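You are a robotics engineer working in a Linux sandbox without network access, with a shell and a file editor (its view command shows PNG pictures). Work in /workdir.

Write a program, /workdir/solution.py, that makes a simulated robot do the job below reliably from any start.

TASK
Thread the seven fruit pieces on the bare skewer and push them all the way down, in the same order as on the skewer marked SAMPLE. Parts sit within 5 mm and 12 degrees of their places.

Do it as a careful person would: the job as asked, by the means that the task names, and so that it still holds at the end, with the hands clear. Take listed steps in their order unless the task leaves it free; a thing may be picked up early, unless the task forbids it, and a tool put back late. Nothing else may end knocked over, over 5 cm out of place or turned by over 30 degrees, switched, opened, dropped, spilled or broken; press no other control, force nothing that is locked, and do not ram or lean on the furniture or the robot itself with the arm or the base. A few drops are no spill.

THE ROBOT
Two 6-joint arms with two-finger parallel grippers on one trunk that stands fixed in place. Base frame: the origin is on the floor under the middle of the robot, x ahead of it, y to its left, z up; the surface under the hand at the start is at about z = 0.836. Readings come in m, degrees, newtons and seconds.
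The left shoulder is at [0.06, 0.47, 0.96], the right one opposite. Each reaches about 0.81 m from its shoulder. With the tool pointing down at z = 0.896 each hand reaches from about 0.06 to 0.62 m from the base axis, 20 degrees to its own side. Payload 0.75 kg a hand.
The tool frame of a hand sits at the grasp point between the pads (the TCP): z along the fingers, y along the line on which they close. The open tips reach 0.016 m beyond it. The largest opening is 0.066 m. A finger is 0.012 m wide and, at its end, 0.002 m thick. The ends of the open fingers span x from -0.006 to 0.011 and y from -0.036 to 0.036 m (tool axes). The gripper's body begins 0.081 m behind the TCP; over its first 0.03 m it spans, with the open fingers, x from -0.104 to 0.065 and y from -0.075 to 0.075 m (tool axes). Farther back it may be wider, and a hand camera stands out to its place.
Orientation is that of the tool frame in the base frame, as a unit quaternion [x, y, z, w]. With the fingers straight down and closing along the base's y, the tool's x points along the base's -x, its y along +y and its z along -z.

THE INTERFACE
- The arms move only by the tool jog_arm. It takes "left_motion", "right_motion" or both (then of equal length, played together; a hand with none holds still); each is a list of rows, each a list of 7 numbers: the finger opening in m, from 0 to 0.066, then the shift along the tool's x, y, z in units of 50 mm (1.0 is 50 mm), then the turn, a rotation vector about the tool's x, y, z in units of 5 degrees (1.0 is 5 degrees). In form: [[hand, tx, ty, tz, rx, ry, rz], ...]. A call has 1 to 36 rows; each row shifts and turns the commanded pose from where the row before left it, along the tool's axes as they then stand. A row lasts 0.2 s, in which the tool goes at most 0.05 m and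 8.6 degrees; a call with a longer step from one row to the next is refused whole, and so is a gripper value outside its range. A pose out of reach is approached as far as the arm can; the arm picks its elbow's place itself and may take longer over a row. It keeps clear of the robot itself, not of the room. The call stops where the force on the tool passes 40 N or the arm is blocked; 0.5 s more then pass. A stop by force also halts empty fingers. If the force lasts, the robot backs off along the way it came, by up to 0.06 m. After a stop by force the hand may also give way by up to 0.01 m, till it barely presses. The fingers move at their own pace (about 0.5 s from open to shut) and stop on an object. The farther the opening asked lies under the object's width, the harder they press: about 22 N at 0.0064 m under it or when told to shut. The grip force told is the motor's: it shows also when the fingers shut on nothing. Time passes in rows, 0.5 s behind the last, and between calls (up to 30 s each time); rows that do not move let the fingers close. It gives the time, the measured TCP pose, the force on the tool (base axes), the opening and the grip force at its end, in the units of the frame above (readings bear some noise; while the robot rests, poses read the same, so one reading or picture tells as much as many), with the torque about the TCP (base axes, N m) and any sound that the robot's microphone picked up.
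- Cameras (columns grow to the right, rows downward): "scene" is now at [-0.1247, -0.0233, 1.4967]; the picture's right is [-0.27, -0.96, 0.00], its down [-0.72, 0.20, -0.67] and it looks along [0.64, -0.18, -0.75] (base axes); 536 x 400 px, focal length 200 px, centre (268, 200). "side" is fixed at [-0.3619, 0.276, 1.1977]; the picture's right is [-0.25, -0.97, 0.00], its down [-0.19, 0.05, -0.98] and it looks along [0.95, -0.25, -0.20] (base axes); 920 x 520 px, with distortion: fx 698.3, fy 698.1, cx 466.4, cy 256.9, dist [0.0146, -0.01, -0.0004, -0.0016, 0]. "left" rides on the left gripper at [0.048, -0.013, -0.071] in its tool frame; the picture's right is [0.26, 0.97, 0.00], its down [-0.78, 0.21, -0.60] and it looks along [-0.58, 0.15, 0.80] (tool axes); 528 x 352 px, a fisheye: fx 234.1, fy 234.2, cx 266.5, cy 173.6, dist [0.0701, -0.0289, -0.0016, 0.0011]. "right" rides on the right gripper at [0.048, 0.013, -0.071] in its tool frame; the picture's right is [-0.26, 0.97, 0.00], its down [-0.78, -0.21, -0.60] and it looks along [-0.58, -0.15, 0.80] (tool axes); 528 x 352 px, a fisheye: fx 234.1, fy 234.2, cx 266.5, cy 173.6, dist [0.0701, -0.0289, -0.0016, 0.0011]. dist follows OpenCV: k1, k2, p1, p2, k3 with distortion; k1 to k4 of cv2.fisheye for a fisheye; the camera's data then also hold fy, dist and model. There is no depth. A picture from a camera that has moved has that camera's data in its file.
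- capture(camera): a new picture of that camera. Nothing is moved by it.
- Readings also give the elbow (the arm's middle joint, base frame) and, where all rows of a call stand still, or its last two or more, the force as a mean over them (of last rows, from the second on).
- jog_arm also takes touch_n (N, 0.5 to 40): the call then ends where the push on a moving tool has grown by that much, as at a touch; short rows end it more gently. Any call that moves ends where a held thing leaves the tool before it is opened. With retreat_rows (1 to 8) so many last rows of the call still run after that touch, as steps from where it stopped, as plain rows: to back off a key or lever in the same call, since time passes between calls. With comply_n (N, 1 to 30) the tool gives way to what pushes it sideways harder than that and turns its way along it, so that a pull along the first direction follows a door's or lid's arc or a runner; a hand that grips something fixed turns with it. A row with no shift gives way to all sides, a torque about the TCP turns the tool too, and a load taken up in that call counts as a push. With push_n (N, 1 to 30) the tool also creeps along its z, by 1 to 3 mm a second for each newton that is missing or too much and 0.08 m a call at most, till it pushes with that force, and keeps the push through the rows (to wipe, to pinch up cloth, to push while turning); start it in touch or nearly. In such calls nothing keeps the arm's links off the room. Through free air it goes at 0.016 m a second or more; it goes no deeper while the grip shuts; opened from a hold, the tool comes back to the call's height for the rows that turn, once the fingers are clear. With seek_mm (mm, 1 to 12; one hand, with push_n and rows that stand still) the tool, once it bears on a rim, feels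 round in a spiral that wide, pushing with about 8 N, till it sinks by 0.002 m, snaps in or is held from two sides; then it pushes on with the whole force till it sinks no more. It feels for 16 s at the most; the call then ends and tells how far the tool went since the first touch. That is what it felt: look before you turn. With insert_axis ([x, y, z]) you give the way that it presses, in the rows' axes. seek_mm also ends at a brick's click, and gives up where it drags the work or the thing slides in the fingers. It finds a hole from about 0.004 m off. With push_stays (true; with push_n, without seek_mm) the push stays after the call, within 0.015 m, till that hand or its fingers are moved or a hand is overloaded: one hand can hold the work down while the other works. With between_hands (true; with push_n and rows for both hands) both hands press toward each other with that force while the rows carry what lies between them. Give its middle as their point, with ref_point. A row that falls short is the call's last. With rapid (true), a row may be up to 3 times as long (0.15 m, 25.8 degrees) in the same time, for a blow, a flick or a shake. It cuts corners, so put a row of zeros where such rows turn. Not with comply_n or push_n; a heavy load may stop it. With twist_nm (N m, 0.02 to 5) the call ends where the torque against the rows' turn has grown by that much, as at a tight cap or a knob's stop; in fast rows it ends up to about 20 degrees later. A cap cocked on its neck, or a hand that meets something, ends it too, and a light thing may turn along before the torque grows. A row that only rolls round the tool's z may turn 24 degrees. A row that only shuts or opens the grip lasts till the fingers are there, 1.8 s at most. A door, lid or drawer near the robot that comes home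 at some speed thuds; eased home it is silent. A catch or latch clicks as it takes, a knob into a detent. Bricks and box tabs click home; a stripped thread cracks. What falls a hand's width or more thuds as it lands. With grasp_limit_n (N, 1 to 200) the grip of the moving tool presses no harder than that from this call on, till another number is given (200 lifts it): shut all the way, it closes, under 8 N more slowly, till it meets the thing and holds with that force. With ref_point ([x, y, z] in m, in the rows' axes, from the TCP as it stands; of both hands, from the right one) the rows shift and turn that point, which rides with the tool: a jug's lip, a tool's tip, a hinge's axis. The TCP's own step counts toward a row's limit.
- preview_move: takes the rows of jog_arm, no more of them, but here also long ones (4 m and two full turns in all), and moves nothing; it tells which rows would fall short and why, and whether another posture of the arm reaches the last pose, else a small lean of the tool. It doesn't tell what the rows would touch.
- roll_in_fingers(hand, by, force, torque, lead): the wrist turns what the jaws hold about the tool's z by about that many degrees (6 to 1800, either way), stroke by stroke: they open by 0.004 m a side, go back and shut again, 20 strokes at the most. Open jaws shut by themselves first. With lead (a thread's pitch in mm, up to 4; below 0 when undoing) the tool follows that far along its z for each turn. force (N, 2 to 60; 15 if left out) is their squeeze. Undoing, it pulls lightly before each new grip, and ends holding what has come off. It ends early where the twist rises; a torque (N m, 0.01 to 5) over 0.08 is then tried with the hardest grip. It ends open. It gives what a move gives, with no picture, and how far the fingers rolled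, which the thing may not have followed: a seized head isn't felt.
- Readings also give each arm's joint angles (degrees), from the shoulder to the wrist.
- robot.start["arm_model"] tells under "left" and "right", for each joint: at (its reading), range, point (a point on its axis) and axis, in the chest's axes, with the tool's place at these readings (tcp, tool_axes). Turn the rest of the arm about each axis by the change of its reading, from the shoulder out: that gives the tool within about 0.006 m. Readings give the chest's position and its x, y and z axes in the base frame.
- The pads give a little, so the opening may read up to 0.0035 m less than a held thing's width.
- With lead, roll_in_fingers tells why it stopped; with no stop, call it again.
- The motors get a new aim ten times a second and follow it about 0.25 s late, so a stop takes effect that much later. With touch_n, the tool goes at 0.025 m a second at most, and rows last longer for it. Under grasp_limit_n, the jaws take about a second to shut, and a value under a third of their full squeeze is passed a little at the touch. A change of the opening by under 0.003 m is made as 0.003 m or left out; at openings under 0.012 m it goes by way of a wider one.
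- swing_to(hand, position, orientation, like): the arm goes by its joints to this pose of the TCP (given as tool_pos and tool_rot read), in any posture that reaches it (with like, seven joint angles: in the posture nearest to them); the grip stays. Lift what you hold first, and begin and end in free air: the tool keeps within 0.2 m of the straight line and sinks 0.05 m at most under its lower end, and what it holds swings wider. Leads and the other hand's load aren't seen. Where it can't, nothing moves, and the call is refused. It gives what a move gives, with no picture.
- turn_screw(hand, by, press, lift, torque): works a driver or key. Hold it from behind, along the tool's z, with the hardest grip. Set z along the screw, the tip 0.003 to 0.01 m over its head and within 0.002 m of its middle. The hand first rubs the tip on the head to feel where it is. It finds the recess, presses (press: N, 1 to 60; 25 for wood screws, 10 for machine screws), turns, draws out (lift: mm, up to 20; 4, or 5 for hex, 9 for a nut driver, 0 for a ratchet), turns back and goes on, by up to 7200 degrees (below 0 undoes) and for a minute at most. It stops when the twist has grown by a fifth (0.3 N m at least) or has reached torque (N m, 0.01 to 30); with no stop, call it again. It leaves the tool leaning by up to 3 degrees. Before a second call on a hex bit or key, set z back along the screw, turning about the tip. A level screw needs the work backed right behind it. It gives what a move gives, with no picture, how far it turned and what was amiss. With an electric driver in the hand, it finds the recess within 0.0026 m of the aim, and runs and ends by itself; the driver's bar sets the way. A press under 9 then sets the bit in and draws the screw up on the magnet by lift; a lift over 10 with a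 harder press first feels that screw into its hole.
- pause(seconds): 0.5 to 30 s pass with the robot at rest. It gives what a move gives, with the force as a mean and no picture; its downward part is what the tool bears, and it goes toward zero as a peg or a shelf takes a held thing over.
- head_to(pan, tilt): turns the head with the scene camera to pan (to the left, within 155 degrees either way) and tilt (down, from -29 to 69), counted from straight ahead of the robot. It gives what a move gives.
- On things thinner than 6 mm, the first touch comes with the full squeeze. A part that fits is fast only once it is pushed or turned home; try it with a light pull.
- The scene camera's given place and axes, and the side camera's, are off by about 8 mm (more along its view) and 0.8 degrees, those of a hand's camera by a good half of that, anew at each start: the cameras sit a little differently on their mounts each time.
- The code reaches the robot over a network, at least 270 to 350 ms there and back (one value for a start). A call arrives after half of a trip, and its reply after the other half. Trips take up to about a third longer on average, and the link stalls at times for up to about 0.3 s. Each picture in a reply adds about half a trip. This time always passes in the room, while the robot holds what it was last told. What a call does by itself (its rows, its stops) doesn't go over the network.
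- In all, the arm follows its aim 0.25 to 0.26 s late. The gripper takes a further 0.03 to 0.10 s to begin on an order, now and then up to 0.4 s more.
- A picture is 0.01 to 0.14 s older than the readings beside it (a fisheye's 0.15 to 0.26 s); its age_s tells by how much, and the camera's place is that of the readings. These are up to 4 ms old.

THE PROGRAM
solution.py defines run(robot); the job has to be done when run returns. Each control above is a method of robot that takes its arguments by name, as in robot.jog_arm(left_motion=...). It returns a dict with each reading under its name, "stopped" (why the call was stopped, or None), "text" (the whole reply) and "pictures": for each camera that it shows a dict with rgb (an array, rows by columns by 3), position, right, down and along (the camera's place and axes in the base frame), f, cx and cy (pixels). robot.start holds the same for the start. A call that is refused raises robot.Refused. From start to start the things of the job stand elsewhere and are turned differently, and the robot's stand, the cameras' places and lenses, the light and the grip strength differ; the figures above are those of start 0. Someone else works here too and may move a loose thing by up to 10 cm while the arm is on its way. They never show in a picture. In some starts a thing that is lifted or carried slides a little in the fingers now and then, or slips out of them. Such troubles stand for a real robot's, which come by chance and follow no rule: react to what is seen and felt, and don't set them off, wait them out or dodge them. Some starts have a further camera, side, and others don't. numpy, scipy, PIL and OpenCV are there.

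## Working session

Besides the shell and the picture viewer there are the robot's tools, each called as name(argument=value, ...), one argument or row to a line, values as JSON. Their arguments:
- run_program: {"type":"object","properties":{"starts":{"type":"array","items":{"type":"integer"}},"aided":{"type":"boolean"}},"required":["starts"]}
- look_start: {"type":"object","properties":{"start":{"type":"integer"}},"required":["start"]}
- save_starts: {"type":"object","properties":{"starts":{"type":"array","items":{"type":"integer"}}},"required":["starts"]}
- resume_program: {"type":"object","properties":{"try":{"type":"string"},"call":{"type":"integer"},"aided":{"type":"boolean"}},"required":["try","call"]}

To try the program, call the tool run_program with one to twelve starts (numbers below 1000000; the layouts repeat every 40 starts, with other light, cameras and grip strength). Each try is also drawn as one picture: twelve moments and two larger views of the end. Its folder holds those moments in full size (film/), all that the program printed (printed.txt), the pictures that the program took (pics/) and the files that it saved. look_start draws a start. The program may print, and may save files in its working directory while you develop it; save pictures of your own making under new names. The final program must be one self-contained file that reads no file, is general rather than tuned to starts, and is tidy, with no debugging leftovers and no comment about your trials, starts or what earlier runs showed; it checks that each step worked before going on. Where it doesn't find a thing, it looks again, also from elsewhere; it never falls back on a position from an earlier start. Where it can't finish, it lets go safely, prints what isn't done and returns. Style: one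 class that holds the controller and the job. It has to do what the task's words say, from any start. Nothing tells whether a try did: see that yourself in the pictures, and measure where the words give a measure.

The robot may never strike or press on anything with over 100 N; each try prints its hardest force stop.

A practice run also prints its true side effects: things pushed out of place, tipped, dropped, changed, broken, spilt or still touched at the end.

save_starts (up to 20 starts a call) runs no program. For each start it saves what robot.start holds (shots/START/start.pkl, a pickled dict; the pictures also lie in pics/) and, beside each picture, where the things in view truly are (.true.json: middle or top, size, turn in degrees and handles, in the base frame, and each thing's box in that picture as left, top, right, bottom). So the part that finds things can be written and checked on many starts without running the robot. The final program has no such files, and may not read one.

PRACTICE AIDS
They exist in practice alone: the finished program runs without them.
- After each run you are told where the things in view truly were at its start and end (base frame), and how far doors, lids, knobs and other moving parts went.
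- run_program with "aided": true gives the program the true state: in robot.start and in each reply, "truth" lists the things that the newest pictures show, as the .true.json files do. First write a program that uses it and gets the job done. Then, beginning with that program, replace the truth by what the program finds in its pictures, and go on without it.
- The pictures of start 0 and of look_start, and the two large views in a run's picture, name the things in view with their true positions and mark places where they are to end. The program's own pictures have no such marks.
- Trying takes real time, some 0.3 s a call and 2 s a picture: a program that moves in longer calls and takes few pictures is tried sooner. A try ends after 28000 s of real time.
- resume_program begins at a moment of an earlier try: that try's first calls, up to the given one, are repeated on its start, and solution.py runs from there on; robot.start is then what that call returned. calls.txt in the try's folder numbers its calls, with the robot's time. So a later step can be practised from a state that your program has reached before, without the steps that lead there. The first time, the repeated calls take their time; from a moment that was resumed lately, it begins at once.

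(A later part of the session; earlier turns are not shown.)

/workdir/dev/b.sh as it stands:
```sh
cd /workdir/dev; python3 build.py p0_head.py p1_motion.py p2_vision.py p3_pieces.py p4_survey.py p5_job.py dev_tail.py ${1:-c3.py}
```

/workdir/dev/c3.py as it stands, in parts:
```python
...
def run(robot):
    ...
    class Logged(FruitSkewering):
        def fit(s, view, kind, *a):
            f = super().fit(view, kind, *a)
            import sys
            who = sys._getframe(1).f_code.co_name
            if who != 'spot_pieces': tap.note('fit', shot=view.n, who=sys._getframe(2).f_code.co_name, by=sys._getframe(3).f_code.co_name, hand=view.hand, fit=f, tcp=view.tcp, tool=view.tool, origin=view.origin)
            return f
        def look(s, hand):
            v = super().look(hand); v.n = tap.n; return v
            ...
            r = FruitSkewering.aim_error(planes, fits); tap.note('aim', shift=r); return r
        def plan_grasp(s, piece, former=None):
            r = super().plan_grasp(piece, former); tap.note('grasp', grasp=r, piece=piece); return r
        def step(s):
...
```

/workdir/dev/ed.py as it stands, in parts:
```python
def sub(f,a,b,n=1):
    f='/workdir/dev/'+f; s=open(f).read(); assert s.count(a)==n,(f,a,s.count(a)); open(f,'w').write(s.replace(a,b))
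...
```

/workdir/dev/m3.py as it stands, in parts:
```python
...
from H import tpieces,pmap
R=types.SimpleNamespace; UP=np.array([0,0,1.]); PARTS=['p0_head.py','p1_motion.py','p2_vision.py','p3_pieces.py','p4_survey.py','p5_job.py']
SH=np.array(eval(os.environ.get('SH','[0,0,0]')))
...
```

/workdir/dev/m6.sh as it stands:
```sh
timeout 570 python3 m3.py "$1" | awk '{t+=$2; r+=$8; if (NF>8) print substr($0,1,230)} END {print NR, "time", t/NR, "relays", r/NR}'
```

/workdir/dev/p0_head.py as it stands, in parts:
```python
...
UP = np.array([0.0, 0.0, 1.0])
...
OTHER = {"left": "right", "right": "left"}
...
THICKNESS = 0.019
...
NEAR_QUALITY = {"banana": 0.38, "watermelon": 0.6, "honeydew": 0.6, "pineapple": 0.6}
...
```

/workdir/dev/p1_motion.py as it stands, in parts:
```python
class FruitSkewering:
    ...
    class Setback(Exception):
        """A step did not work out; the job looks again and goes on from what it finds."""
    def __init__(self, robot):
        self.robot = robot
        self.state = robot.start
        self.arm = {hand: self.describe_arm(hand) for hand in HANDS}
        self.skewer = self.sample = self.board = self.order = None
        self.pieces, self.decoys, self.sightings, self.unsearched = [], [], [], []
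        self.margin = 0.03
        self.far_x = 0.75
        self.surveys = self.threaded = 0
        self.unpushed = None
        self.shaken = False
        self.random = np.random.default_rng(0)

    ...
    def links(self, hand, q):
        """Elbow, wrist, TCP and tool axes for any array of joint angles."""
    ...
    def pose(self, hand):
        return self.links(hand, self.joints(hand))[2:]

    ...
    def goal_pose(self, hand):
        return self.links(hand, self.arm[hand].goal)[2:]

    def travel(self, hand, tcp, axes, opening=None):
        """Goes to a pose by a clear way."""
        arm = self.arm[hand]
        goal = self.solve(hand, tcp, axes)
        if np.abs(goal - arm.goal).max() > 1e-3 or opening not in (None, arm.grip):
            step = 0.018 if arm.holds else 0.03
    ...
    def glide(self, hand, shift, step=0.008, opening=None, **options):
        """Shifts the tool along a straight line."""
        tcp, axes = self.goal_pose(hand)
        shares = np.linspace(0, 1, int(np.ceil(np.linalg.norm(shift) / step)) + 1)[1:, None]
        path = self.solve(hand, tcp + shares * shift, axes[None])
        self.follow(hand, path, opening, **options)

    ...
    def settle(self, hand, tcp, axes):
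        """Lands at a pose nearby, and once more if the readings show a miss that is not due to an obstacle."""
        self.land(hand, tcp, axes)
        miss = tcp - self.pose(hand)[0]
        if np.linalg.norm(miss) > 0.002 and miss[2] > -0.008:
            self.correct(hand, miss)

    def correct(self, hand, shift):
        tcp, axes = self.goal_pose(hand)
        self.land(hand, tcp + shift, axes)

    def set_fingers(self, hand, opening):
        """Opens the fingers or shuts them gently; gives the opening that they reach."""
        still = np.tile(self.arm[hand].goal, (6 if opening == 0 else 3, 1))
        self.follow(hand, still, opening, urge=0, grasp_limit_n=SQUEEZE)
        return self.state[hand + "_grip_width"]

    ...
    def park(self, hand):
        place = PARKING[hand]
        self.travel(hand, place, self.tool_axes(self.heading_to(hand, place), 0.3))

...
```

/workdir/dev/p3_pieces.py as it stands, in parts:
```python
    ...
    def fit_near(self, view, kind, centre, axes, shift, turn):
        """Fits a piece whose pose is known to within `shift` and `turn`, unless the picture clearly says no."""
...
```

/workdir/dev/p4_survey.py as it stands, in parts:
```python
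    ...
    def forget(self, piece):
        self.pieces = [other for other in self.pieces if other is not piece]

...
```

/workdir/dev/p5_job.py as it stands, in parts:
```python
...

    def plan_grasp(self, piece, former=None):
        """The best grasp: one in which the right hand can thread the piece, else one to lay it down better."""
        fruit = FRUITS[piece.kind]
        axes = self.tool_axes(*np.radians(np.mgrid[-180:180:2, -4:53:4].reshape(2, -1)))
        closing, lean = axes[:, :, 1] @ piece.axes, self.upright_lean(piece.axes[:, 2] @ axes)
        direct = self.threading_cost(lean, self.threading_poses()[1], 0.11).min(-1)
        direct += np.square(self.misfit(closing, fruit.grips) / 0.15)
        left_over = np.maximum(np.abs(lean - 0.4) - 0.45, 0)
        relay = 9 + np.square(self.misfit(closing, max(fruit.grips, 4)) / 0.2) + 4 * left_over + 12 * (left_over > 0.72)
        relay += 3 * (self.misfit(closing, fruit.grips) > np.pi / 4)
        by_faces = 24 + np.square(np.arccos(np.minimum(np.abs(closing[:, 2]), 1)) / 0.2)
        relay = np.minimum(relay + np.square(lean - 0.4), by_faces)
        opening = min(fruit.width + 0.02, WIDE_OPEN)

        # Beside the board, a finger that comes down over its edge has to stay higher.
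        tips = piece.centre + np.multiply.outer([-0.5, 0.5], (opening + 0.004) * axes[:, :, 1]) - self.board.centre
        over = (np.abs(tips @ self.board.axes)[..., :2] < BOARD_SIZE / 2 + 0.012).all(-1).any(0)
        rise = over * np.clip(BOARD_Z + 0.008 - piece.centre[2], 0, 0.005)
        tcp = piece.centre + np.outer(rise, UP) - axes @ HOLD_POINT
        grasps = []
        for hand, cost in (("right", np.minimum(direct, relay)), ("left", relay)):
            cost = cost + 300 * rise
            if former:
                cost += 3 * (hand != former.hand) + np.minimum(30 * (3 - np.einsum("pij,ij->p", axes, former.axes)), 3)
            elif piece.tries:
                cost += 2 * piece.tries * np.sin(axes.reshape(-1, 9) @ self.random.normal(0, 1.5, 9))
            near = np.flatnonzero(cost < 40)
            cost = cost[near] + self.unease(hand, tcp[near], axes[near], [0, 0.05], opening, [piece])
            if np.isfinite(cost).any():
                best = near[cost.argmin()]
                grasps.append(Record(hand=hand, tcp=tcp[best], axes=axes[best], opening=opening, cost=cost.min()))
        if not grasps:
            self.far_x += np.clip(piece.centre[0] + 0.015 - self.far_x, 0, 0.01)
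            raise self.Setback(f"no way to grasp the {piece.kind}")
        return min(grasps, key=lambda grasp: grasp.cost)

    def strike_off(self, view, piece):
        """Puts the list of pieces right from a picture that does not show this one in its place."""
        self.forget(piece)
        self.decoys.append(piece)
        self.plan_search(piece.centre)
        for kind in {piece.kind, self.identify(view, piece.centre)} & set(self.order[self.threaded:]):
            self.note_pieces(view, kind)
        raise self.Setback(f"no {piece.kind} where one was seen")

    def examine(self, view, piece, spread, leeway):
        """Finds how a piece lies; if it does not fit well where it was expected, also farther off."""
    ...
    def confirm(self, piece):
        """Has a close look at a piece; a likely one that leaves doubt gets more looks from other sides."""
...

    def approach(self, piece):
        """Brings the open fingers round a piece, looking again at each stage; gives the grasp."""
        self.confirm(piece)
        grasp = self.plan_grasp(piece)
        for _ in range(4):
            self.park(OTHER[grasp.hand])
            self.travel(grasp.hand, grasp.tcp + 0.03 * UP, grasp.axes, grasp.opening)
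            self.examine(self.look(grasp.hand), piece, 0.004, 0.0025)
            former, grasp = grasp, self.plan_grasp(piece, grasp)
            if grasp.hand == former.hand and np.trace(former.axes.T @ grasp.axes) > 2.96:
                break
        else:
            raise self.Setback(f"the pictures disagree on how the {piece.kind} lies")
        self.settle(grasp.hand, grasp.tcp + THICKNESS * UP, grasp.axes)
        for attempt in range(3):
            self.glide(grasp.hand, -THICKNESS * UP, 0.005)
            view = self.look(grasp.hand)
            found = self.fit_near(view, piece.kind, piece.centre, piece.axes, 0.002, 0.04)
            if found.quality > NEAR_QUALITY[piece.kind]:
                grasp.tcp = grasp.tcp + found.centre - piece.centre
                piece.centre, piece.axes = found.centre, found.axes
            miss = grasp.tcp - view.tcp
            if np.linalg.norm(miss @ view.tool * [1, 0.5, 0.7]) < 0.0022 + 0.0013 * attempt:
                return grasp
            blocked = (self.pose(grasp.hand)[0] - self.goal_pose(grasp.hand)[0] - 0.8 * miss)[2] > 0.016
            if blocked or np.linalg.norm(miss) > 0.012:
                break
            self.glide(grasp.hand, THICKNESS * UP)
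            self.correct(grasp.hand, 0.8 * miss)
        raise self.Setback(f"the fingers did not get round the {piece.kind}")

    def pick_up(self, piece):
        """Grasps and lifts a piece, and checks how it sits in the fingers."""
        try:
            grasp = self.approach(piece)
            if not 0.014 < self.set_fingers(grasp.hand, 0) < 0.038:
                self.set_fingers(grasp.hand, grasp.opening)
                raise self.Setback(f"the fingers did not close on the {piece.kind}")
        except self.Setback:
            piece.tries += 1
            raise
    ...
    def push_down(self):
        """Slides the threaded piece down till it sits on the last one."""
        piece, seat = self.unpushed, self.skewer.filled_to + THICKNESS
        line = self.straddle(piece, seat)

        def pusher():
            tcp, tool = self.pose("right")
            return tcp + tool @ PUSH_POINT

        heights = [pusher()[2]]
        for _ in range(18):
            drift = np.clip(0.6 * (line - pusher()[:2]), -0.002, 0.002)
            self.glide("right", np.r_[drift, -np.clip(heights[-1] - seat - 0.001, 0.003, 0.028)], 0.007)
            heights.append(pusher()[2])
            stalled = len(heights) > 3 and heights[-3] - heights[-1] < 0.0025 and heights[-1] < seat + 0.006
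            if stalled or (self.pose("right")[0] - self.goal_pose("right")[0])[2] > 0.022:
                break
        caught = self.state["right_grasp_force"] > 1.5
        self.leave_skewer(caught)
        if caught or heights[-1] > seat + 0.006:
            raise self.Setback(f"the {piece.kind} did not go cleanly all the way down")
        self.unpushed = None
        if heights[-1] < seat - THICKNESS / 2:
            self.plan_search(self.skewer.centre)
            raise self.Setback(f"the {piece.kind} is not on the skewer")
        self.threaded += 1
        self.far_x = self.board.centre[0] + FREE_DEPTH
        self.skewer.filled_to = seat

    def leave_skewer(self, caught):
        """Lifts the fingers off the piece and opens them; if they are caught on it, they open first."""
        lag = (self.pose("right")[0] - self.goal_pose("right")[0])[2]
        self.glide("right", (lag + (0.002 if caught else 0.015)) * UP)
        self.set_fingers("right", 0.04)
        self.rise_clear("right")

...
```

View /workdir/v.png

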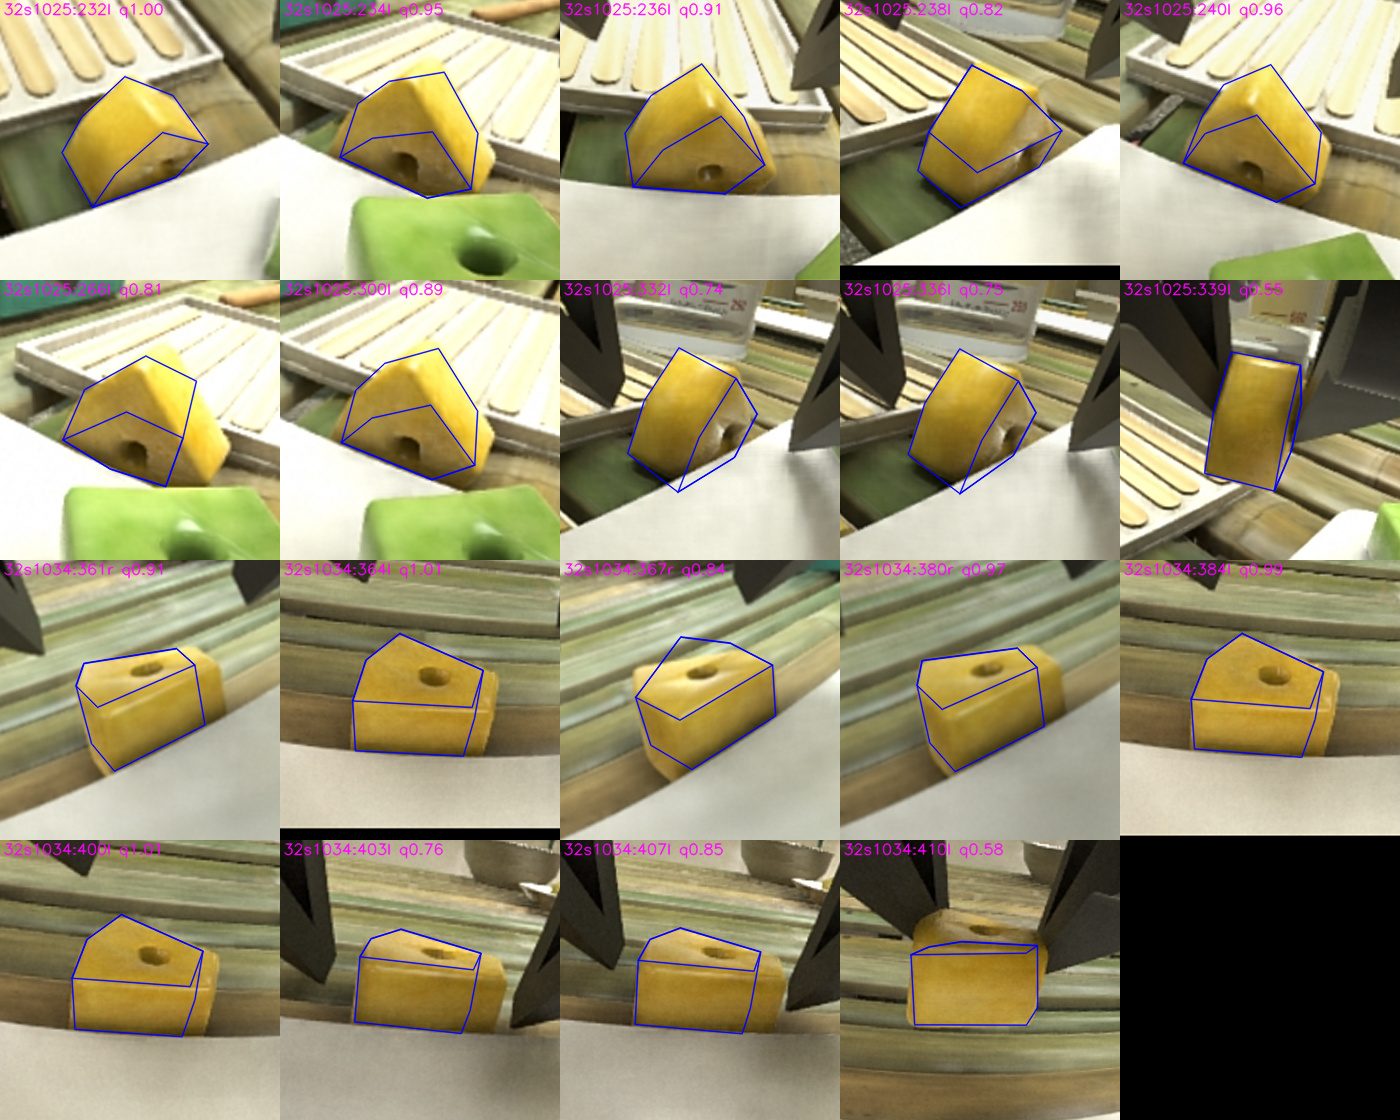

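```bash
cd /workdir/dev; cp p5_job.py /tmp/p5_before.py; cat ed.py; python3 - <<'E'
from ed import *
f='p5_job.py'
sub(f,'''    def plan_grasp(self, piece, former=None):
        """The best grasp: one in which the right hand can thread the piece, else one to lay it down better."""
''','''    def plan_grasp(self, piece, former=None, loyalty=0):
        """The best grasp: one in which the right hand can thread the piece, else one to lay it down better.

        A change from the `former` plan costs up to `loyalty`, and grasps that were already tried are shunned.
        """
''')
sub(f,'''        grasps = []
        for hand, cost in (("right", np.minimum(direct, relay)), ("left", relay)):
            cost = cost + 300 * rise
            if former:
                cost += 3 * (hand != former.hand) + np.minimum(30 * (3 - np.einsum("pij,ij->p", axes, former.axes)), 3)
            elif piece.tries:
                cost += 2 * piece.tries * np.sin(axes.reshape(-1, 9) @ self.random.normal(0, 1.5, 9))
            near = np.flatnonzero(cost < 40)
            cost = cost[near]''','''
        def likeness(grasp, width):
            return np.exp((np.einsum("pij,ij->p", axes, grasp.axes) - 3) / width ** 2)

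        shunned = sum(4 * likeness(grasp, 0.5) for grasp in self.tried
                      if np.linalg.norm(grasp.tcp - piece.centre) < 0.03)
        grasps = []
        for hand, cost in (("right", np.minimum(direct, relay)), ("left", relay)):
            near = np.flatnonzero(cost < 40)
            cost = cost + 300 * rise + shunned
            if former:
                cost += loyalty * ((hand != former.hand) - likeness(former, 0.3))
            cost = cost[near]''')
s=open(f).read()
a=s.index('    def approach(self, piece):'); b=s.index('        self.forget(piece)\n        tcp, tool = self.pose(grasp.hand)')
s=s[:a]+'''    def approach(self, piece):
        """Brings the open fingers over a piece, looking again at each stage; gives the grasp."""
        self.confirm(piece)
        grasp = self.plan_grasp(piece)
        for loyalty in (3, 4, 12, 40):
            self.park(OTHER[grasp.hand])
            self.travel(grasp.hand, grasp.tcp + 0.03 * UP, grasp.axes, grasp.opening)
            self.examine(self.look(grasp.hand), piece, 0.004, 0.0025)
            former, grasp = grasp, self.plan_grasp(piece, grasp, loyalty)
            if grasp.hand == former.hand and np.trace(former.axes.T @ grasp.axes) > 2.96:
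                return grasp
        raise self.Setback(f"the pictures disagree on how the {piece.kind} lies")

    def get_round(self, piece, grasp):
        """Lowers the open fingers round a piece; if a tip comes down on something, it is taken higher up."""
        self.tried.append(grasp)
        self.settle(grasp.hand, grasp.tcp + THICKNESS * UP, grasp.axes)
        for attempt in range(3):
            self.glide(grasp.hand, -THICKNESS * UP, 0.005)
            view = self.look(grasp.hand)
            found = self.fit_near(view, piece.kind, piece.centre, piece.axes, 0.002, 0.04)
            if found.quality > NEAR_QUALITY[piece.kind]:
                grasp.tcp = grasp.tcp + found.centre - piece.centre
                piece.centre, piece.axes = found.centre, found.axes
            miss, lag = grasp.tcp - view.tcp, self.lag(grasp.hand)
            if lag > 0.005:
                self.glide(grasp.hand, lag * UP)
                miss[2] = min(miss[2] + 0.007, 0)
            if np.linalg.norm(miss @ view.tool * [1, 0.5, 0.7]) < 0.0022 + 0.0013 * attempt:
                return
            if np.linalg.norm(miss) > 0.012:
                break
            self.glide(grasp.hand, THICKNESS * UP)
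            self.correct(grasp.hand, 0.8 * miss)
        raise self.Setback(f"the fingers did not get round the {piece.kind}")

    def pick_up(self, piece):
        """Grasps and lifts a piece, and checks how it sits in the fingers."""
        try:
            grasp = self.approach(piece)
            self.get_round(piece, grasp)
            if not 0.014 < self.set_fingers(grasp.hand, 0) < 0.038:
                self.set_fingers(grasp.hand, grasp.opening)
                raise self.Setback(f"the fingers did not close on the {piece.kind}")
        except self.Setback:
            piece.tries += 1
            raise
'''+s[b:]
open(f,'w').write(s)
sub(f,'''if stalled or (self.pose("right")[0] - self.goal_pose("right")[0])[2] > 0.022:''','''if stalled or self.lag("right") > 0.022:''')
sub(f,'''        lag = (self.pose("right")[0] - self.goal_pose("right")[0])[2]
        self.glide("right", (lag + (0.002 if caught else 0.015)) * UP)''','''        self.glide("right", (self.lag("right") + (0.002 if caught else 0.015)) * UP)''')
sub(f,'''        self.threaded += 1
''','''        self.threaded += 1
        self.tried = []
''')
sub('p1_motion.py','''        return self.links(hand, self.arm[hand].goal)[2:]

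''','''        return self.links(hand, self.arm[hand].goal)[2:]

    def lag(self, hand):
        """How far a hand has stayed above its goal; it grows as the hand presses on something."""
        return (self.pose(hand)[0] - self.goal_pose(hand)[0])[2]

''')
sub('p1_motion.py','''        self.pieces, self.decoys, self.sightings, self.unsearched = [], [], [], []
''','''        self.pieces, self.decoys, self.sightings, self.unsearched, self.tried = [], [], [], [], []
''')
sub('p5_job.py','def likeness(grasp, width):','def nearness(grasp, width):')
sub('p5_job.py','4 * likeness(grasp, 0.5)','4 * nearness(grasp, 0.5)')
sub('p5_job.py','- likeness(former, 0.3)','- nearness(former, 0.3)')
sub('c3.py','''        def plan_grasp(s, piece, former=None):
            r = super().plan_grasp(piece, former);''','''        def plan_grasp(s, piece, *a):
            r = super().plan_grasp(piece, *a);''')
E
grep -n "plan_grasp\|approach" mock.py m3.py; sed -n 1,80p m3.py
```

```text
def sub(f,a,b,n=1):
    f='/workdir/dev/'+f; s=open(f).read(); assert s.count(a)==n,(f,a,s.count(a)); open(f,'w').write(s.replace(a,b))
def between(f,a,b,new):
    f='/workdir/dev/'+f; s=open(f).read(); assert s.count(a)==1,(a,s.count(a)); i=s.index(a); j=s.index(b,i+1) if b else len(s); open(f,'w').write(s[:i]+new+s[j:])
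import os,sys; os.environ['OMP_NUM_THREADS']=os.environ['OPENBLAS_NUM_THREADS']='1'
from mock import *
import time,io,contextlib,traceback
from H import tpieces,pmap
R=types.SimpleNamespace; UP=np.array([0,0,1.]); PARTS=['p0_head.py','p1_motion.py','p2_vision.py','p3_pieces.py','p4_survey.py','p5_job.py']
SH=np.array(eval(os.environ.get('SH','[0,0,0]')))
def one(n):
    G={}; exec(compile(''.join(open('/workdir/dev/'+p).read() for p in PARTS),'parts','exec'),G); C=G['FruitSkewering']; G['MOST_STEPS']=50; M=Mock(n%40); M.G=G; rng=np.random.default_rng(n)
    g=lambda k:np.array([t for t in M.start['truth'] if k in t['name']][0]['centre'])
    W=[R(kind=t['kind'],centre=np.array(t['centre']),quality=1.,axes=C.spin(2,rng.uniform(0,7)*(t['tilt']>0))@C.spin(0,np.radians(t['tilt']))@C.spin(2,np.radians(t['yaw'])*(t['tilt']<55))) for t in tpieces(M.start['truth'])]
    held={}; on=[]; ev=[]; K=g('bare')+SH; jog=M.jog_arm; gaps=[]
    def jog_arm(**k):
        h='left' if 'left_motion' in k else 'right'; w=k[h+'_motion'][-1][0]; jog(**k); J=M.job; p,A=J.goal_pose(h)
        if w==0 and h not in held:
            c=min(W,key=lambda c:np.linalg.norm(c.centre-p-A@G['HOLD_POINT'])); y=A[:,1]@c.axes
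            N=np.vstack([np.eye(3),-np.eye(3)]+([J.unit(y*[1,1,0])] if c.kind=='banana' else [])); nn=N[(N@y).argmax()]; c.axes=Rot.align_vectors([A[:,1]],[c.axes@nn])[0].as_matrix()@c.axes
            held[h]=(c,(c.centre-p)@A,A.T@c.axes); ev.append(f"{h[0].upper()}{c.kind[0]}{np.degrees(np.arccos(-A[2,2])):.0f}")
        if h in held:
            c,a,b=held[h]; c.centre,c.axes=p+A@a,A@b; M.st[h+'_grip_width']=np.ptp(J.corners(c.kind,c.centre,c.axes)@A[:,1])
            if w>0:
                del held[h]; M.st[h+'_grip_width']=w
                if c.centre[2]>1: on.append(c); ev.append(f"T{np.degrees(np.arccos(-A[2,2])):.0f}/{np.degrees(np.arctan2(-A[0,1],A[1,1])):.0f};")
                else:
                    t=np.degrees(np.arccos(min(abs(c.axes[2,2]),1))); ev.append(f'd{t:.0f}' if t>2 else 'd')
                    if t<50: c.axes=Rot.align_vectors([UP],[c.axes[:,2]*np.sign(c.axes[2,2])])[0].as_matrix()@c.axes
        if w==G['PUSH_OPENING']:
            z=(p+A@G['PUSH_POINT'])[2]; s=.905+.019*len(on)
            if z<s: M.sync(h,J.solve(h,p+(s-z)*UP,A),G); on[-1].centre=np.r_[K[:2],s-.0095]
        return M.st
    M.jog_arm=jog_arm
    class S(C):
        def look(s,h):
            M.pics+=1; p,A=s.pose(h); return R(hand=h,tcp=p,tool=A,origin=p+A@s.arm[h].eye,reading=s.joints(h))
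        def calibrate(s,V): return V
        def develop(s,v): return v
        def align_arms(s): pass
        def genuine(s,v,p): return True
        def check_stack(s): s.park('left'); s.glance('right', s.skewer.centre + 0.09 * UP, 0.0, 0.85, 0.19, 0.3)
        def spot_domes(s,v): return [R(kind='dome',centre=np.r_[(g(k)+SH*(k=='bare'))[:2],.87],quality=1) for k in('bare','sample')]
        def spot_board(s,V): return R(centre=g('board')+.004*UP,axes=np.eye(3),quality=1)
        def spot_pieces(s,v,k): return [c for c in W if c.kind==k and c.centre[2]<.88]
        def read_order(s,V): s.order='pineapple watermelon banana pineapple honeydew watermelon pineapple'.split(); s.skewer.filled_to=.905
        def fit_lying(s,v,k,c,*a): b=min(W,key=lambda w:np.linalg.norm(w.centre-c)); return R(**vars(b))
        fit_near=fit_lying
        def see_held_piece(s): V=[s.look('right'),s.look('left')]; p=s.check_hold(V[0]); gaps.append((np.linalg.norm(V[1].origin-p.centre),abs(np.cross(*[s.unit((v.origin-K)*[1,1,0]) for v in V])[2]))); return V,[p,p]
        def sight_shaft(s,V,F): N=[s.unit(np.cross(UP,K-v.origin)) for v in V]; return [(x,x@K) for x in N]
    J=S(M); M.job=J; t0=time.time(); out=io.StringIO()
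    with contextlib.redirect_stdout(out):
        try: J.work()
        except Exception: traceback.print_exc(file=out)
    L=out.getvalue().splitlines(); gaps=np.array(gaps+[(0,1)])
    return f"{n} {time.time()-t0:.0f}s c{M.calls} p{M.pics} d{gaps[:,0].max():.2f} s{gaps[:,1].min():.2f} "+(' '.join(ev[:40]) if V_ else f"relays {sum(e[0]=='d' for e in ev)}")+' '+' | '.join(f'{L.count(l)}x {l}' for l in dict.fromkeys(L) if not l.startswith('All seven'))[:900]
V_=len(sys.argv)>2
if __name__=="__main__":
    for l in pmap(one,eval(sys.argv[1])): print(l)
```

```bash
cd /workdir/dev; python3 - <<'E'
from ed import *
f='p5_job.py'
sub(f,'''            miss, lag = grasp.tcp - view.tcp, self.lag(grasp.hand)
            if lag > 0.005:
                self.glide(grasp.hand, lag * UP)
                miss[2] = min(miss[2] + 0.007, 0)
''','''            if self.lag(grasp.hand) > 0.005:
                self.glide(grasp.hand, self.lag(grasp.hand) * UP)
                higher = np.clip(view.tcp[2] - grasp.tcp[2], 0, 0.008)
            miss = grasp.tcp + higher * UP - view.tcp
''')
sub(f,'''        self.settle(grasp.hand, grasp.tcp + THICKNESS * UP, grasp.axes)
        for attempt''','''        self.settle(grasp.hand, grasp.tcp + THICKNESS * UP, grasp.axes)
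        higher = 0
        for attempt''')
sub('c3.py',"if who != 'spot_pieces'","if who != 'spot_pieces'")
E
sh m6.sh "range(0,40,2)"; sh b.sh; python3 -c "import ast;ast.parse(open('/workdir/solution.py').read())"
```

```text
12 18s c229 p117 d0.23 s0.99 relays 0 1x Setback: no clear way for the right arm.
20 time 16.85 relays 1.95
```

run_program(
  starts=[1038,1025,1034,1078,1065,1074,1118,1158],
  aided=true,
)

```text
start 1038: the program ran to its end; ended at 990 s after 483 calls; force stops 0; side effects: none; picture: runs/033_start1038/film.png
truly, at the start (base frame, m): pineapple half with the bare skewer middle [0.456, -0.168, 0.955], turned -90.0 degrees; pineapple wedge middle [0.375, 0.074, 0.858], turned 94.0 degrees; watermelon cube middle [0.366, -0.083, 0.853], turned -90.0 degrees; banana slice middle [0.339, -0.127, 0.847], turned -11.0 degrees; pineapple wedge middle [0.458, -0.03, 0.858], turned 55.0 degrees; honeydew cube middle [0.474, 0.12, 0.858], turned 144.0 degrees; watermelon cube middle [0.415, 0.135, 0.854], turned 92.0 degrees; pineapple wedge middle [0.543, 0.026, 0.847], turned 92.0 degrees; sample fruit skewer middle [0.398, -0.332, 0.955], turned -90.0 degrees; small white fruit board middle [0.43, 0.025, 0.844], turned -90.0 degrees; ice lolly mould middle [0.617, 0.105, 0.888], turned -90.0 degrees; ice lolly mould middle [0.617, 0.165, 0.888], turned -90.0 degrees; measuring jug middle [0.645, -0.165, 0.913], turned -110.0 degrees; ice lolly mould middle [0.617, 0.225, 0.888], turned -90.0 degrees; kitchen scale tare button middle [0.574, -0.415, 0.859], slid to -0.0 (shut 0.0, open 0.002); lolly stick middle [0.625, 0.022, 0.844], turned -90.0 degrees
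truly, at the end (base frame, m): pineapple half with the bare skewer middle [0.457, -0.168, 0.955], turned -90.0 degrees; pineapple wedge middle [0.456, -0.168, 0.972], turned 144.0 degrees; watermelon cube middle [0.457, -0.168, 1.01], turned 58.0 degrees; banana slice middle [0.457, -0.168, 0.953], turned 132.0 degrees; pineapple wedge middle [0.456, -0.168, 0.915], turned 130.0 degrees; honeydew cube middle [0.457, -0.168, 0.991], turned 145.0 degrees; watermelon cube middle [0.457, -0.168, 0.934], turned 38.0 degrees; pineapple wedge middle [0.456, -0.168, 1.029], turned 140.0 degrees; sample fruit skewer middle [0.398, -0.332, 0.955], turned -90.0 degrees; kitchen scale tare button middle [0.574, -0.415, 0.859], slid to -0.0 (shut 0.0, open 0.002); pineapple chunk middle [0.612, 0.387, 0.859], turned -42.0 degrees; ice lolly mould middle [0.617, 0.225, 0.888], turned -90.0 degrees; small white fruit board middle [0.427, 0.026, 0.844], turned -90.0 degrees
truly, parts that move: kitchen scale tare button slides from 0 (shut) to 2 (open) mm: -0 at the start, -0 to -0 on the way, -0 at the end; dial turns from 0 (shut) to 355 (open) degrees: 0 at the start, 0 to 0 on the way, 0 at the end
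224 the pineapple is not seen in the fingers.
399 the pineapple is not seen in the fingers.
425 stopped in row 1 (left hand): the held thing left the tool; the comman
All seven pieces are on the skewer and pushed down.

start 1025: the program ran to its end; ended at 1040 s after 484 calls; force stops 0; side effects: none; picture: runs/033_start1025/film.png
truly, at the start (base frame, m): pineapple half with the bare skewer middle [0.49, -0.08, 0.955], turned -90.0 degrees; pineapple wedge middle [0.592, 0.23, 0.85], turned -164.0 degrees; watermelon cube middle [0.484, 0.112, 0.858], turned -33.0 degrees; banana slice middle [0.424, 0.041, 0.858], turned -11.0 degrees; pineapple wedge middle [0.402, 0.206, 0.858], turned 170.0 degrees; honeydew cube middle [0.541, 0.052, 0.858], turned -145.0 degrees; watermelon cube middle [0.365, -0.013, 0.848], turned -18.0 degrees; pineapple wedge middle [0.587, 0.078, 0.851], turned 94.0 degrees; sample fruit skewer middle [0.48, -0.286, 0.955], turned -92.0 degrees; small white fruit board middle [0.48, 0.125, 0.844], turned -90.0 degrees
truly, at the end (base frame, m): pineapple half with the bare skewer middle [0.49, -0.08, 0.955], turned -90.0 degrees; pineapple wedge middle [0.489, -0.08, 0.915], turned 143.0 degrees; watermelon cube middle [0.49, -0.08, 1.01], turned -39.0 degrees; banana slice middle [0.49, -0.08, 0.953], turned 4.0 degrees; pineapple wedge middle [0.489, -0.079, 0.972], turned 143.0 degrees; honeydew cube middle [0.49, -0.08, 0.991], turned -126.0 degrees; watermelon cube middle [0.49, -0.08, 0.934], turned 139.0 degrees; pineapple wedge middle [0.491, -0.081, 1.029], turned -48.0 degrees; sample fruit skewer middle [0.48, -0.286, 0.955], turned -92.0 degrees; small white fruit board middle [0.476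, 0.125, 0.844], turned -91.0 degrees
truly, parts that move: kitchen scale tare button slides from 0 (shut) to 2 (open) mm: -0 at the start, -0 to -0 on the way, -0 at the end; dial turns from 0 (shut) to 355 (open) degrees: 0 at the start, 0 to 0 on the way, 0 at the end
119 no watermelon where one was seen.
387 the pineapple is not seen in the fingers.
All seven pieces are on the skewer and pushed down.

start 1034: the program ran to its end; ended at 927 s after 435 calls; force stops 0; side effects: none; picture: runs/033_start1034/film.png
truly, at the start (base frame, m): pineapple half with the bare skewer middle [0.426, -0.161, 0.955], turned -90.0 degrees; pineapple wedge middle [0.394, 0.189, 0.85], turned 162.0 degrees; watermelon cube middle [0.351, 0.089, 0.858], turned 67.0 degrees; banana slice middle [0.489, 0.105, 0.858], turned 7.0 degrees; pineapple wedge middle [0.497, 0.179, 0.856], turned 144.0 degrees; honeydew cube middle [0.446, -0.016, 0.858], turned -142.0 degrees; watermelon cube middle [0.325, -0.076, 0.846], turned 90.0 degrees; pineapple wedge middle [0.424, 0.099, 0.858], turned -5.0 degrees; small white fruit board middle [0.43, 0.075, 0.844], turned -90.0 degrees; sample fruit skewer middle [0.455, -0.33, 0.955], turned -90.0 degrees; measuring jug middle [0.645, -0.115, 0.913], turned -110.0 degrees; kitchen scale tare button middle [0.574, -0.365, 0.859], slid to -0.0 (shut 0.0, open 0.002); ice lolly mould middle [0.617, 0.155, 0.888], turned -90.0 degrees; lolly stick middle [0.624, -0.002, 0.844], turned -89.0 degrees; ice lolly mould middle [0.617, 0.215, 0.888], turned -90.0 degrees; lolly stick middle [0.623, 0.042, 0.844], turned -91.0 degrees
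truly, at the end (base frame, m): pineapple half with the bare skewer middle [0.426, -0.161, 0.955], turned -90.0 degrees; pineapple wedge middle [0.427, -0.162, 1.029], turned -48.0 degrees; watermelon cube middle [0.426, -0.161, 0.934], turned 21.0 degrees; banana slice middle [0.426, -0.162, 0.953], turned -20.0 degrees; pineapple wedge middle [0.426, -0.161, 0.915], turned 124.0 degrees; honeydew cube middle [0.426, -0.161, 0.991], turned -135.0 degrees; watermelon cube middle [0.426, -0.161, 1.01], turned 25.0 degrees; pineapple wedge middle [0.427, -0.162, 0.972], turned -38.0 degrees; sample fruit skewer middle [0.455, -0.33, 0.955], turned -90.0 degrees; small white fruit board middle [0.43, 0.075, 0.844], turned -90.0 degrees; kitchen scale tare button middle [0.574, -0.365, 0.859], slid to -0.0 (shut 0.0, open 0.002); ice lolly mould middle [0.617, 0.275, 0.888], turned -90.0 degrees; dial middle [0.62, -0.49, 0.888], turned to 0.0 degrees (shut 0.0, open 355.0)
truly, parts that move: kitchen scale tare button slides from 0 (shut) to 2 (open) mm: -0 at the start, -0 to -0 on the way, -0 at the end; dial turns from 0 (shut) to 355 (open) degrees: 0 at the start, 0 to 0 on the way, 0 at the end; blender speed dial turns from 0 (shut) to 120 (open) degrees: 0 at the start, 0 to 0 on the way, 0 at the end
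363 the fingers did not get round the pineapple.
All seven pieces are on the skewer and pushed down.

start 1078: the program ran to its end; ended at 940 s after 462 calls; force stops 0; side effects: none; picture: runs/033_start1078/film.png
truly, at the start (base frame, m): pineapple half with the bare skewer middle [0.456, -0.168, 0.955], turned -90.0 degrees; pineapple wedge middle [0.375, 0.074, 0.858], turned 94.0 degrees; watermelon cube middle [0.366, -0.084, 0.853], turned -90.0 degrees; banana slice middle [0.339, -0.127, 0.847], turned -11.0 degrees; pineapple wedge middle [0.458, -0.03, 0.858], turned 55.0 degrees; honeydew cube middle [0.474, 0.12, 0.858], turned 144.0 degrees; watermelon cube middle [0.415, 0.135, 0.854], turned 92.0 degrees; pineapple wedge middle [0.543, 0.026, 0.847], turned 92.0 degrees; small white fruit board middle [0.43, 0.025, 0.844], turned -90.0 degrees; sample fruit skewer middle [0.397, -0.332, 0.955], turned -90.0 degrees; ice lolly mould middle [0.617, 0.105, 0.888], turned -90.0 degrees; measuring jug middle [0.645, -0.165, 0.913], turned -110.0 degrees; ice lolly mould middle [0.617, 0.165, 0.888], turned -90.0 degrees; lolly stick middle [0.625, 0.022, 0.844], turned -90.0 degrees; ice lolly mould middle [0.617, 0.225, 0.888], turned -90.0 degrees; lolly stick middle [0.623, -0.008, 0.844], turned -91.0 degrees
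truly, at the end (base frame, m): pineapple half with the bare skewer middle [0.457, -0.168, 0.955], turned -90.0 degrees; pineapple wedge middle [0.457, -0.167, 0.915], turned 130.0 degrees; watermelon cube middle [0.457, -0.168, 0.934], turned 44.0 degrees; banana slice middle [0.457, -0.168, 0.953], turned -89.0 degrees; pineapple wedge middle [0.457, -0.168, 1.029], turned 134.0 degrees; honeydew cube middle [0.457, -0.168, 0.991], turned 145.0 degrees; watermelon cube middle [0.457, -0.168, 1.01], turned 52.0 degrees; pineapple wedge middle [0.456, -0.167, 0.972], turned 142.0 degrees; sample fruit skewer middle [0.397, -0.332, 0.955], turned -90.0 degrees; kitchen scale tare button middle [0.574, -0.415, 0.859], slid to -0.0 (shut 0.0, open 0.002); pineapple chunk middle [0.612, 0.387, 0.859], turned -42.0 degrees; ice lolly mould middle [0.617, 0.225, 0.888], turned -90.0 degrees; small white fruit board middle [0.429, 0.025, 0.844], turned -90.0 degrees
truly, parts that move: kitchen scale tare button slides from 0 (shut) to 2 (open) mm: -0 at the start, -0 to -0 on the way, -0 at the end; dial turns from 0 (shut) to 355 (open) degrees: 0 at the start, 0 to 0 on the way, 0 at the end
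46 no pineapple where one was seen.
216 the pineapple is not seen in the fingers.
All seven pieces are on the skewer and pushed down.

start 1065: the program ran to its end; ended at 1090 s after 522 calls; force stops 0; side effects: none; picture: runs/033_start1065/film.png
truly, at the start (base frame, m): pineapple half with the bare skewer middle [0.49, -0.08, 0.955], turned -90.0 degrees; pineapple wedge middle [0.592, 0.23, 0.85], turned -164.0 degrees; watermelon cube middle [0.484, 0.112, 0.858], turned -33.0 degrees; banana slice middle [0.424, 0.041, 0.858], turned -11.0 degrees; pineapple wedge middle [0.402, 0.206, 0.858], turned 170.0 degrees; honeydew cube middle [0.541, 0.052, 0.858], turned -145.0 degrees; watermelon cube middle [0.365, -0.013, 0.848], turned -18.0 degrees; pineapple wedge middle [0.587, 0.078, 0.851], turned 94.0 degrees; small white fruit board middle [0.48, 0.125, 0.844], turned -90.0 degrees; sample fruit skewer middle [0.48, -0.286, 0.955], turned -92.0 degrees; ice lolly mould middle [0.667, 0.205, 0.888], turned -90.0 degrees; ice lolly mould middle [0.667, 0.265, 0.888], turned -90.0 degrees
truly, at the end (base frame, m): pineapple half with the bare skewer middle [0.49, -0.08, 0.955], turned -90.0 degrees; pineapple wedge middle [0.49, -0.079, 0.972], turned 110.0 degrees; watermelon cube middle [0.49, -0.08, 0.934], turned -53.0 degrees; banana slice middle [0.491, -0.079, 0.953], turned 26.0 degrees; pineapple wedge middle [0.489, -0.079, 0.915], turned 141.0 degrees; honeydew cube middle [0.49, -0.08, 0.991], turned -134.0 degrees; watermelon cube middle [0.49, -0.08, 1.01], turned -139.0 degrees; pineapple wedge middle [0.489, -0.079, 1.029], turned 136.0 degrees; sample fruit skewer middle [0.48, -0.286, 0.955], turned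 -92.0 degrees; small white fruit board middle [0.48, 0.125, 0.844], turned -90.0 degrees
truly, parts that move: kitchen scale tare button slides from 0 (shut) to 2 (open) mm: -0 at the start, -0 to -0 on the way, -0 at the end; dial turns from 0 (shut) to 355 (open) degrees: 0 at the start, 0 to 0 on the way, 0 at the end
352 stopped in row 6 (right hand): the held thing left the tool; the comma
443 the pineapple is not seen in the fingers.
All seven pieces are on the skewer and pushed down.

start 1074: the program ran to its end; ended at 904 s after 449 calls; force stops 0; side effects: none; picture: runs/033_start1074/film.png
truly, at the start (base frame, m): pineapple half with the bare skewer middle [0.426, -0.161, 0.955], turned -90.0 degrees; pineapple wedge middle [0.394, 0.189, 0.85], turned 162.0 degrees; watermelon cube middle [0.351, 0.089, 0.858], turned 67.0 degrees; banana slice middle [0.489, 0.105, 0.858], turned 7.0 degrees; pineapple wedge middle [0.497, 0.179, 0.856], turned 144.0 degrees; honeydew cube middle [0.446, -0.016, 0.858], turned -142.0 degrees; watermelon cube middle [0.325, -0.076, 0.846], turned 90.0 degrees; pineapple wedge middle [0.424, 0.099, 0.858], turned -5.0 degrees; small white fruit board middle [0.43, 0.075, 0.844], turned -90.0 degrees; sample fruit skewer middle [0.455, -0.33, 0.955], turned -90.0 degrees; ice lolly mould middle [0.617, 0.155, 0.888], turned -90.0 degrees; measuring jug middle [0.645, -0.115, 0.913], turned -110.0 degrees; ice lolly mould middle [0.617, 0.215, 0.888], turned -90.0 degrees; lolly stick middle [0.625, 0.072, 0.844], turned -90.0 degrees; lolly stick middle [0.623, 0.042, 0.844], turned -91.0 degrees; lolly stick middle [0.627, 0.057, 0.844], turned -89.0 degrees
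truly, at the end (base frame, m): pineapple half with the bare skewer middle [0.426, -0.161, 0.955], turned -90.0 degrees; pineapple wedge middle [0.425, -0.16, 1.029], turned 129.0 degrees; watermelon cube middle [0.426, -0.161, 0.934], turned 42.0 degrees; banana slice middle [0.426, -0.161, 0.953], turned -10.0 degrees; pineapple wedge middle [0.425, -0.16, 0.915], turned 127.0 degrees; honeydew cube middle [0.426, -0.161, 0.991], turned -138.0 degrees; watermelon cube middle [0.426, -0.161, 1.01], turned 25.0 degrees; pineapple wedge middle [0.427, -0.161, 0.972], turned -36.0 degrees; sample fruit skewer middle [0.455, -0.33, 0.955], turned -90.0 degrees; small white fruit board middle [0.431, 0.075, 0.844], turned -90.0 degrees; ice lolly mould middle [0.617, 0.275, 0.888], turned -90.0 degrees; dial middle [0.62, -0.49, 0.888], turned to 0.0 degrees (shut 0.0, open 355.0)
truly, parts that move: dial turns from 0 (shut) to 355 (open) degrees: 0 at the start, 0 to 0 on the way, 0 at the end; kitchen scale tare button slides from 0 (shut) to 2 (open) mm: -0 at the start, -0 to -0 on the way, -0 at the end; blender speed dial turns from 0 (shut) to 120 (open) degrees: 0 at the start, 0 to 0 on the way, 0 at the end
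387 the pineapple is not seen in the fingers.
All seven pieces are on the skewer and pushed down.

start 1118: the program ran to its end; ended at 1046 s after 514 calls; force stops 0; side effects: none; picture: runs/033_start1118/film.png
truly, at the start (base frame, m): pineapple half with the bare skewer middle [0.456, -0.168, 0.955], turned -90.0 degrees; pineapple wedge middle [0.375, 0.074, 0.858], turned 94.0 degrees; watermelon cube middle [0.366, -0.083, 0.853], turned -90.0 degrees; banana slice middle [0.339, -0.127, 0.847], turned -11.0 degrees; pineapple wedge middle [0.458, -0.03, 0.858], turned 55.0 degrees; honeydew cube middle [0.474, 0.12, 0.858], turned 144.0 degrees; watermelon cube middle [0.415, 0.135, 0.854], turned 92.0 degrees; pineapple wedge middle [0.543, 0.026, 0.847], turned 92.0 degrees; small white fruit board middle [0.43, 0.025, 0.844], turned -90.0 degrees; sample fruit skewer middle [0.398, -0.332, 0.955], turned -90.0 degrees; measuring jug middle [0.645, -0.165, 0.913], turned -110.0 degrees; ice lolly mould middle [0.617, 0.105, 0.888], turned -90.0 degrees; ice lolly mould middle [0.617, 0.165, 0.888], turned -90.0 degrees; lolly stick middle [0.625, 0.022, 0.844], turned -90.0 degrees; lolly stick middle [0.623, -0.008, 0.844], turned -91.0 degrees; lolly stick middle [0.627, 0.007, 0.844], turned -89.0 degrees
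truly, at the end (base frame, m): pineapple half with the bare skewer middle [0.457, -0.168, 0.955], turned -90.0 degrees; pineapple wedge middle [0.456, -0.168, 0.915], turned 122.0 degrees; watermelon cube middle [0.457, -0.168, 1.01], turned -64.0 degrees; banana slice middle [0.457, -0.168, 0.953], turned -25.0 degrees; pineapple wedge middle [0.456, -0.168, 1.029], turned 132.0 degrees; honeydew cube middle [0.457, -0.168, 0.991], turned 144.0 degrees; watermelon cube middle [0.457, -0.168, 0.934], turned 33.0 degrees; pineapple wedge middle [0.456, -0.168, 0.972], turned 143.0 degrees; sample fruit skewer middle [0.398, -0.332, 0.955], turned -90.0 degrees; kitchen scale tare button middle [0.574, -0.415, 0.859], slid to -0.0 (shut 0.0, open 0.002); pineapple chunk middle [0.612, 0.387, 0.859], turned -42.0 degrees; ice lolly mould middle [0.617, 0.225, 0.888], turned -90.0 degrees; small white fruit board middle [0.427, 0.024, 0.844], turned -90.0 degrees
truly, parts that move: kitchen scale tare button slides from 0 (shut) to 2 (open) mm: -0 at the start, -0 to -0 on the way, -0 at the end; dial turns from 0 (shut) to 355 (open) degrees: 0 at the start, 0 to 0 on the way, 0 at the end
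46 no pineapple where one was seen.
65 the pineapple is not seen in the fingers.
251 stopped in row 4 (right hand): the held thing left the tool; the comma
275 the pineapple is not seen in the fingers.
All seven pieces are on the skewer and pushed down.

start 1158: the program ran to its end; ended at 993 s after 488 calls; force stops 0; side effects: none; picture: runs/033_start1158/film.png
truly, at the start (base frame, m): pineapple half with the bare skewer middle [0.456, -0.168, 0.955], turned -90.0 degrees; pineapple wedge middle [0.375, 0.074, 0.858], turned 94.0 degrees; watermelon cube middle [0.366, -0.084, 0.853], turned -90.0 degrees; banana slice middle [0.339, -0.127, 0.847], turned -11.0 degrees; pineapple wedge middle [0.458, -0.03, 0.858], turned 55.0 degrees; honeydew cube middle [0.474, 0.12, 0.858], turned 144.0 degrees; watermelon cube middle [0.415, 0.135, 0.854], turned 92.0 degrees; pineapple wedge middle [0.543, 0.026, 0.847], turned 92.0 degrees; sample fruit skewer middle [0.397, -0.332, 0.955], turned -90.0 degrees; small white fruit board middle [0.43, 0.025, 0.844], turned -90.0 degrees; measuring jug middle [0.645, -0.165, 0.913], turned -110.0 degrees; kitchen scale tare button middle [0.574, -0.415, 0.859], slid to -0.0 (shut 0.0, open 0.002); lolly stick middle [0.624, -0.052, 0.844], turned -89.0 degrees; kitchen scale middle [0.66, -0.36, 0.849], turned -90.0 degrees; lolly stick middle [0.627, -0.037, 0.844], turned -91.0 degrees; lolly stick middle [0.624, -0.023, 0.844], turned -89.0 degrees
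truly, at the end (base frame, m): pineapple half with the bare skewer middle [0.506, -0.211, 0.955], turned -92.0 degrees; pineapple wedge middle [0.505, -0.21, 0.972], turned 137.0 degrees; watermelon cube middle [0.506, -0.211, 0.934], turned -60.0 degrees; banana slice middle [0.506, -0.211, 0.953], turned -67.0 degrees; pineapple wedge middle [0.505, -0.21, 0.915], turned 129.0 degrees; honeydew cube middle [0.506, -0.211, 0.991], turned 142.0 degrees; watermelon cube middle [0.506, -0.211, 1.01], turned 22.0 degrees; pineapple wedge middle [0.506, -0.21, 1.029], turned 117.0 degrees; sample fruit skewer middle [0.397, -0.332, 0.955], turned -90.0 degrees; kitchen scale tare button middle [0.574, -0.415, 0.859], slid to -0.0 (shut 0.0, open 0.002); small white fruit board middle [0.418, 0.024, 0.844], turned -89.0 degrees; pineapple chunk middle [0.612, 0.387, 0.859], turned -42.0 degrees; ice lolly mould middle [0.617, 0.225, 0.888], turned -90.0 degrees
truly, parts that move: kitchen scale tare button slides from 0 (shut) to 2 (open) mm: -0 at the start, -0 to -0 on the way, -0 at the end; dial turns from 0 (shut) to 355 (open) degrees: 0 at the start, 0 to 0 on the way, 0 at the end; blender speed dial turns from 0 (shut) to 120 (open) degrees: 0 at the start, 0 to 0 on the way, 0 at the end
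227 stopped in row 4 (right hand): the held thing left the tool; the comma
409 the fingers did not close on the pineapple.
429 stopped in row 2 (right hand): the held thing left the tool; the comma
All seven pieces are on the skewer and pushed down.
```

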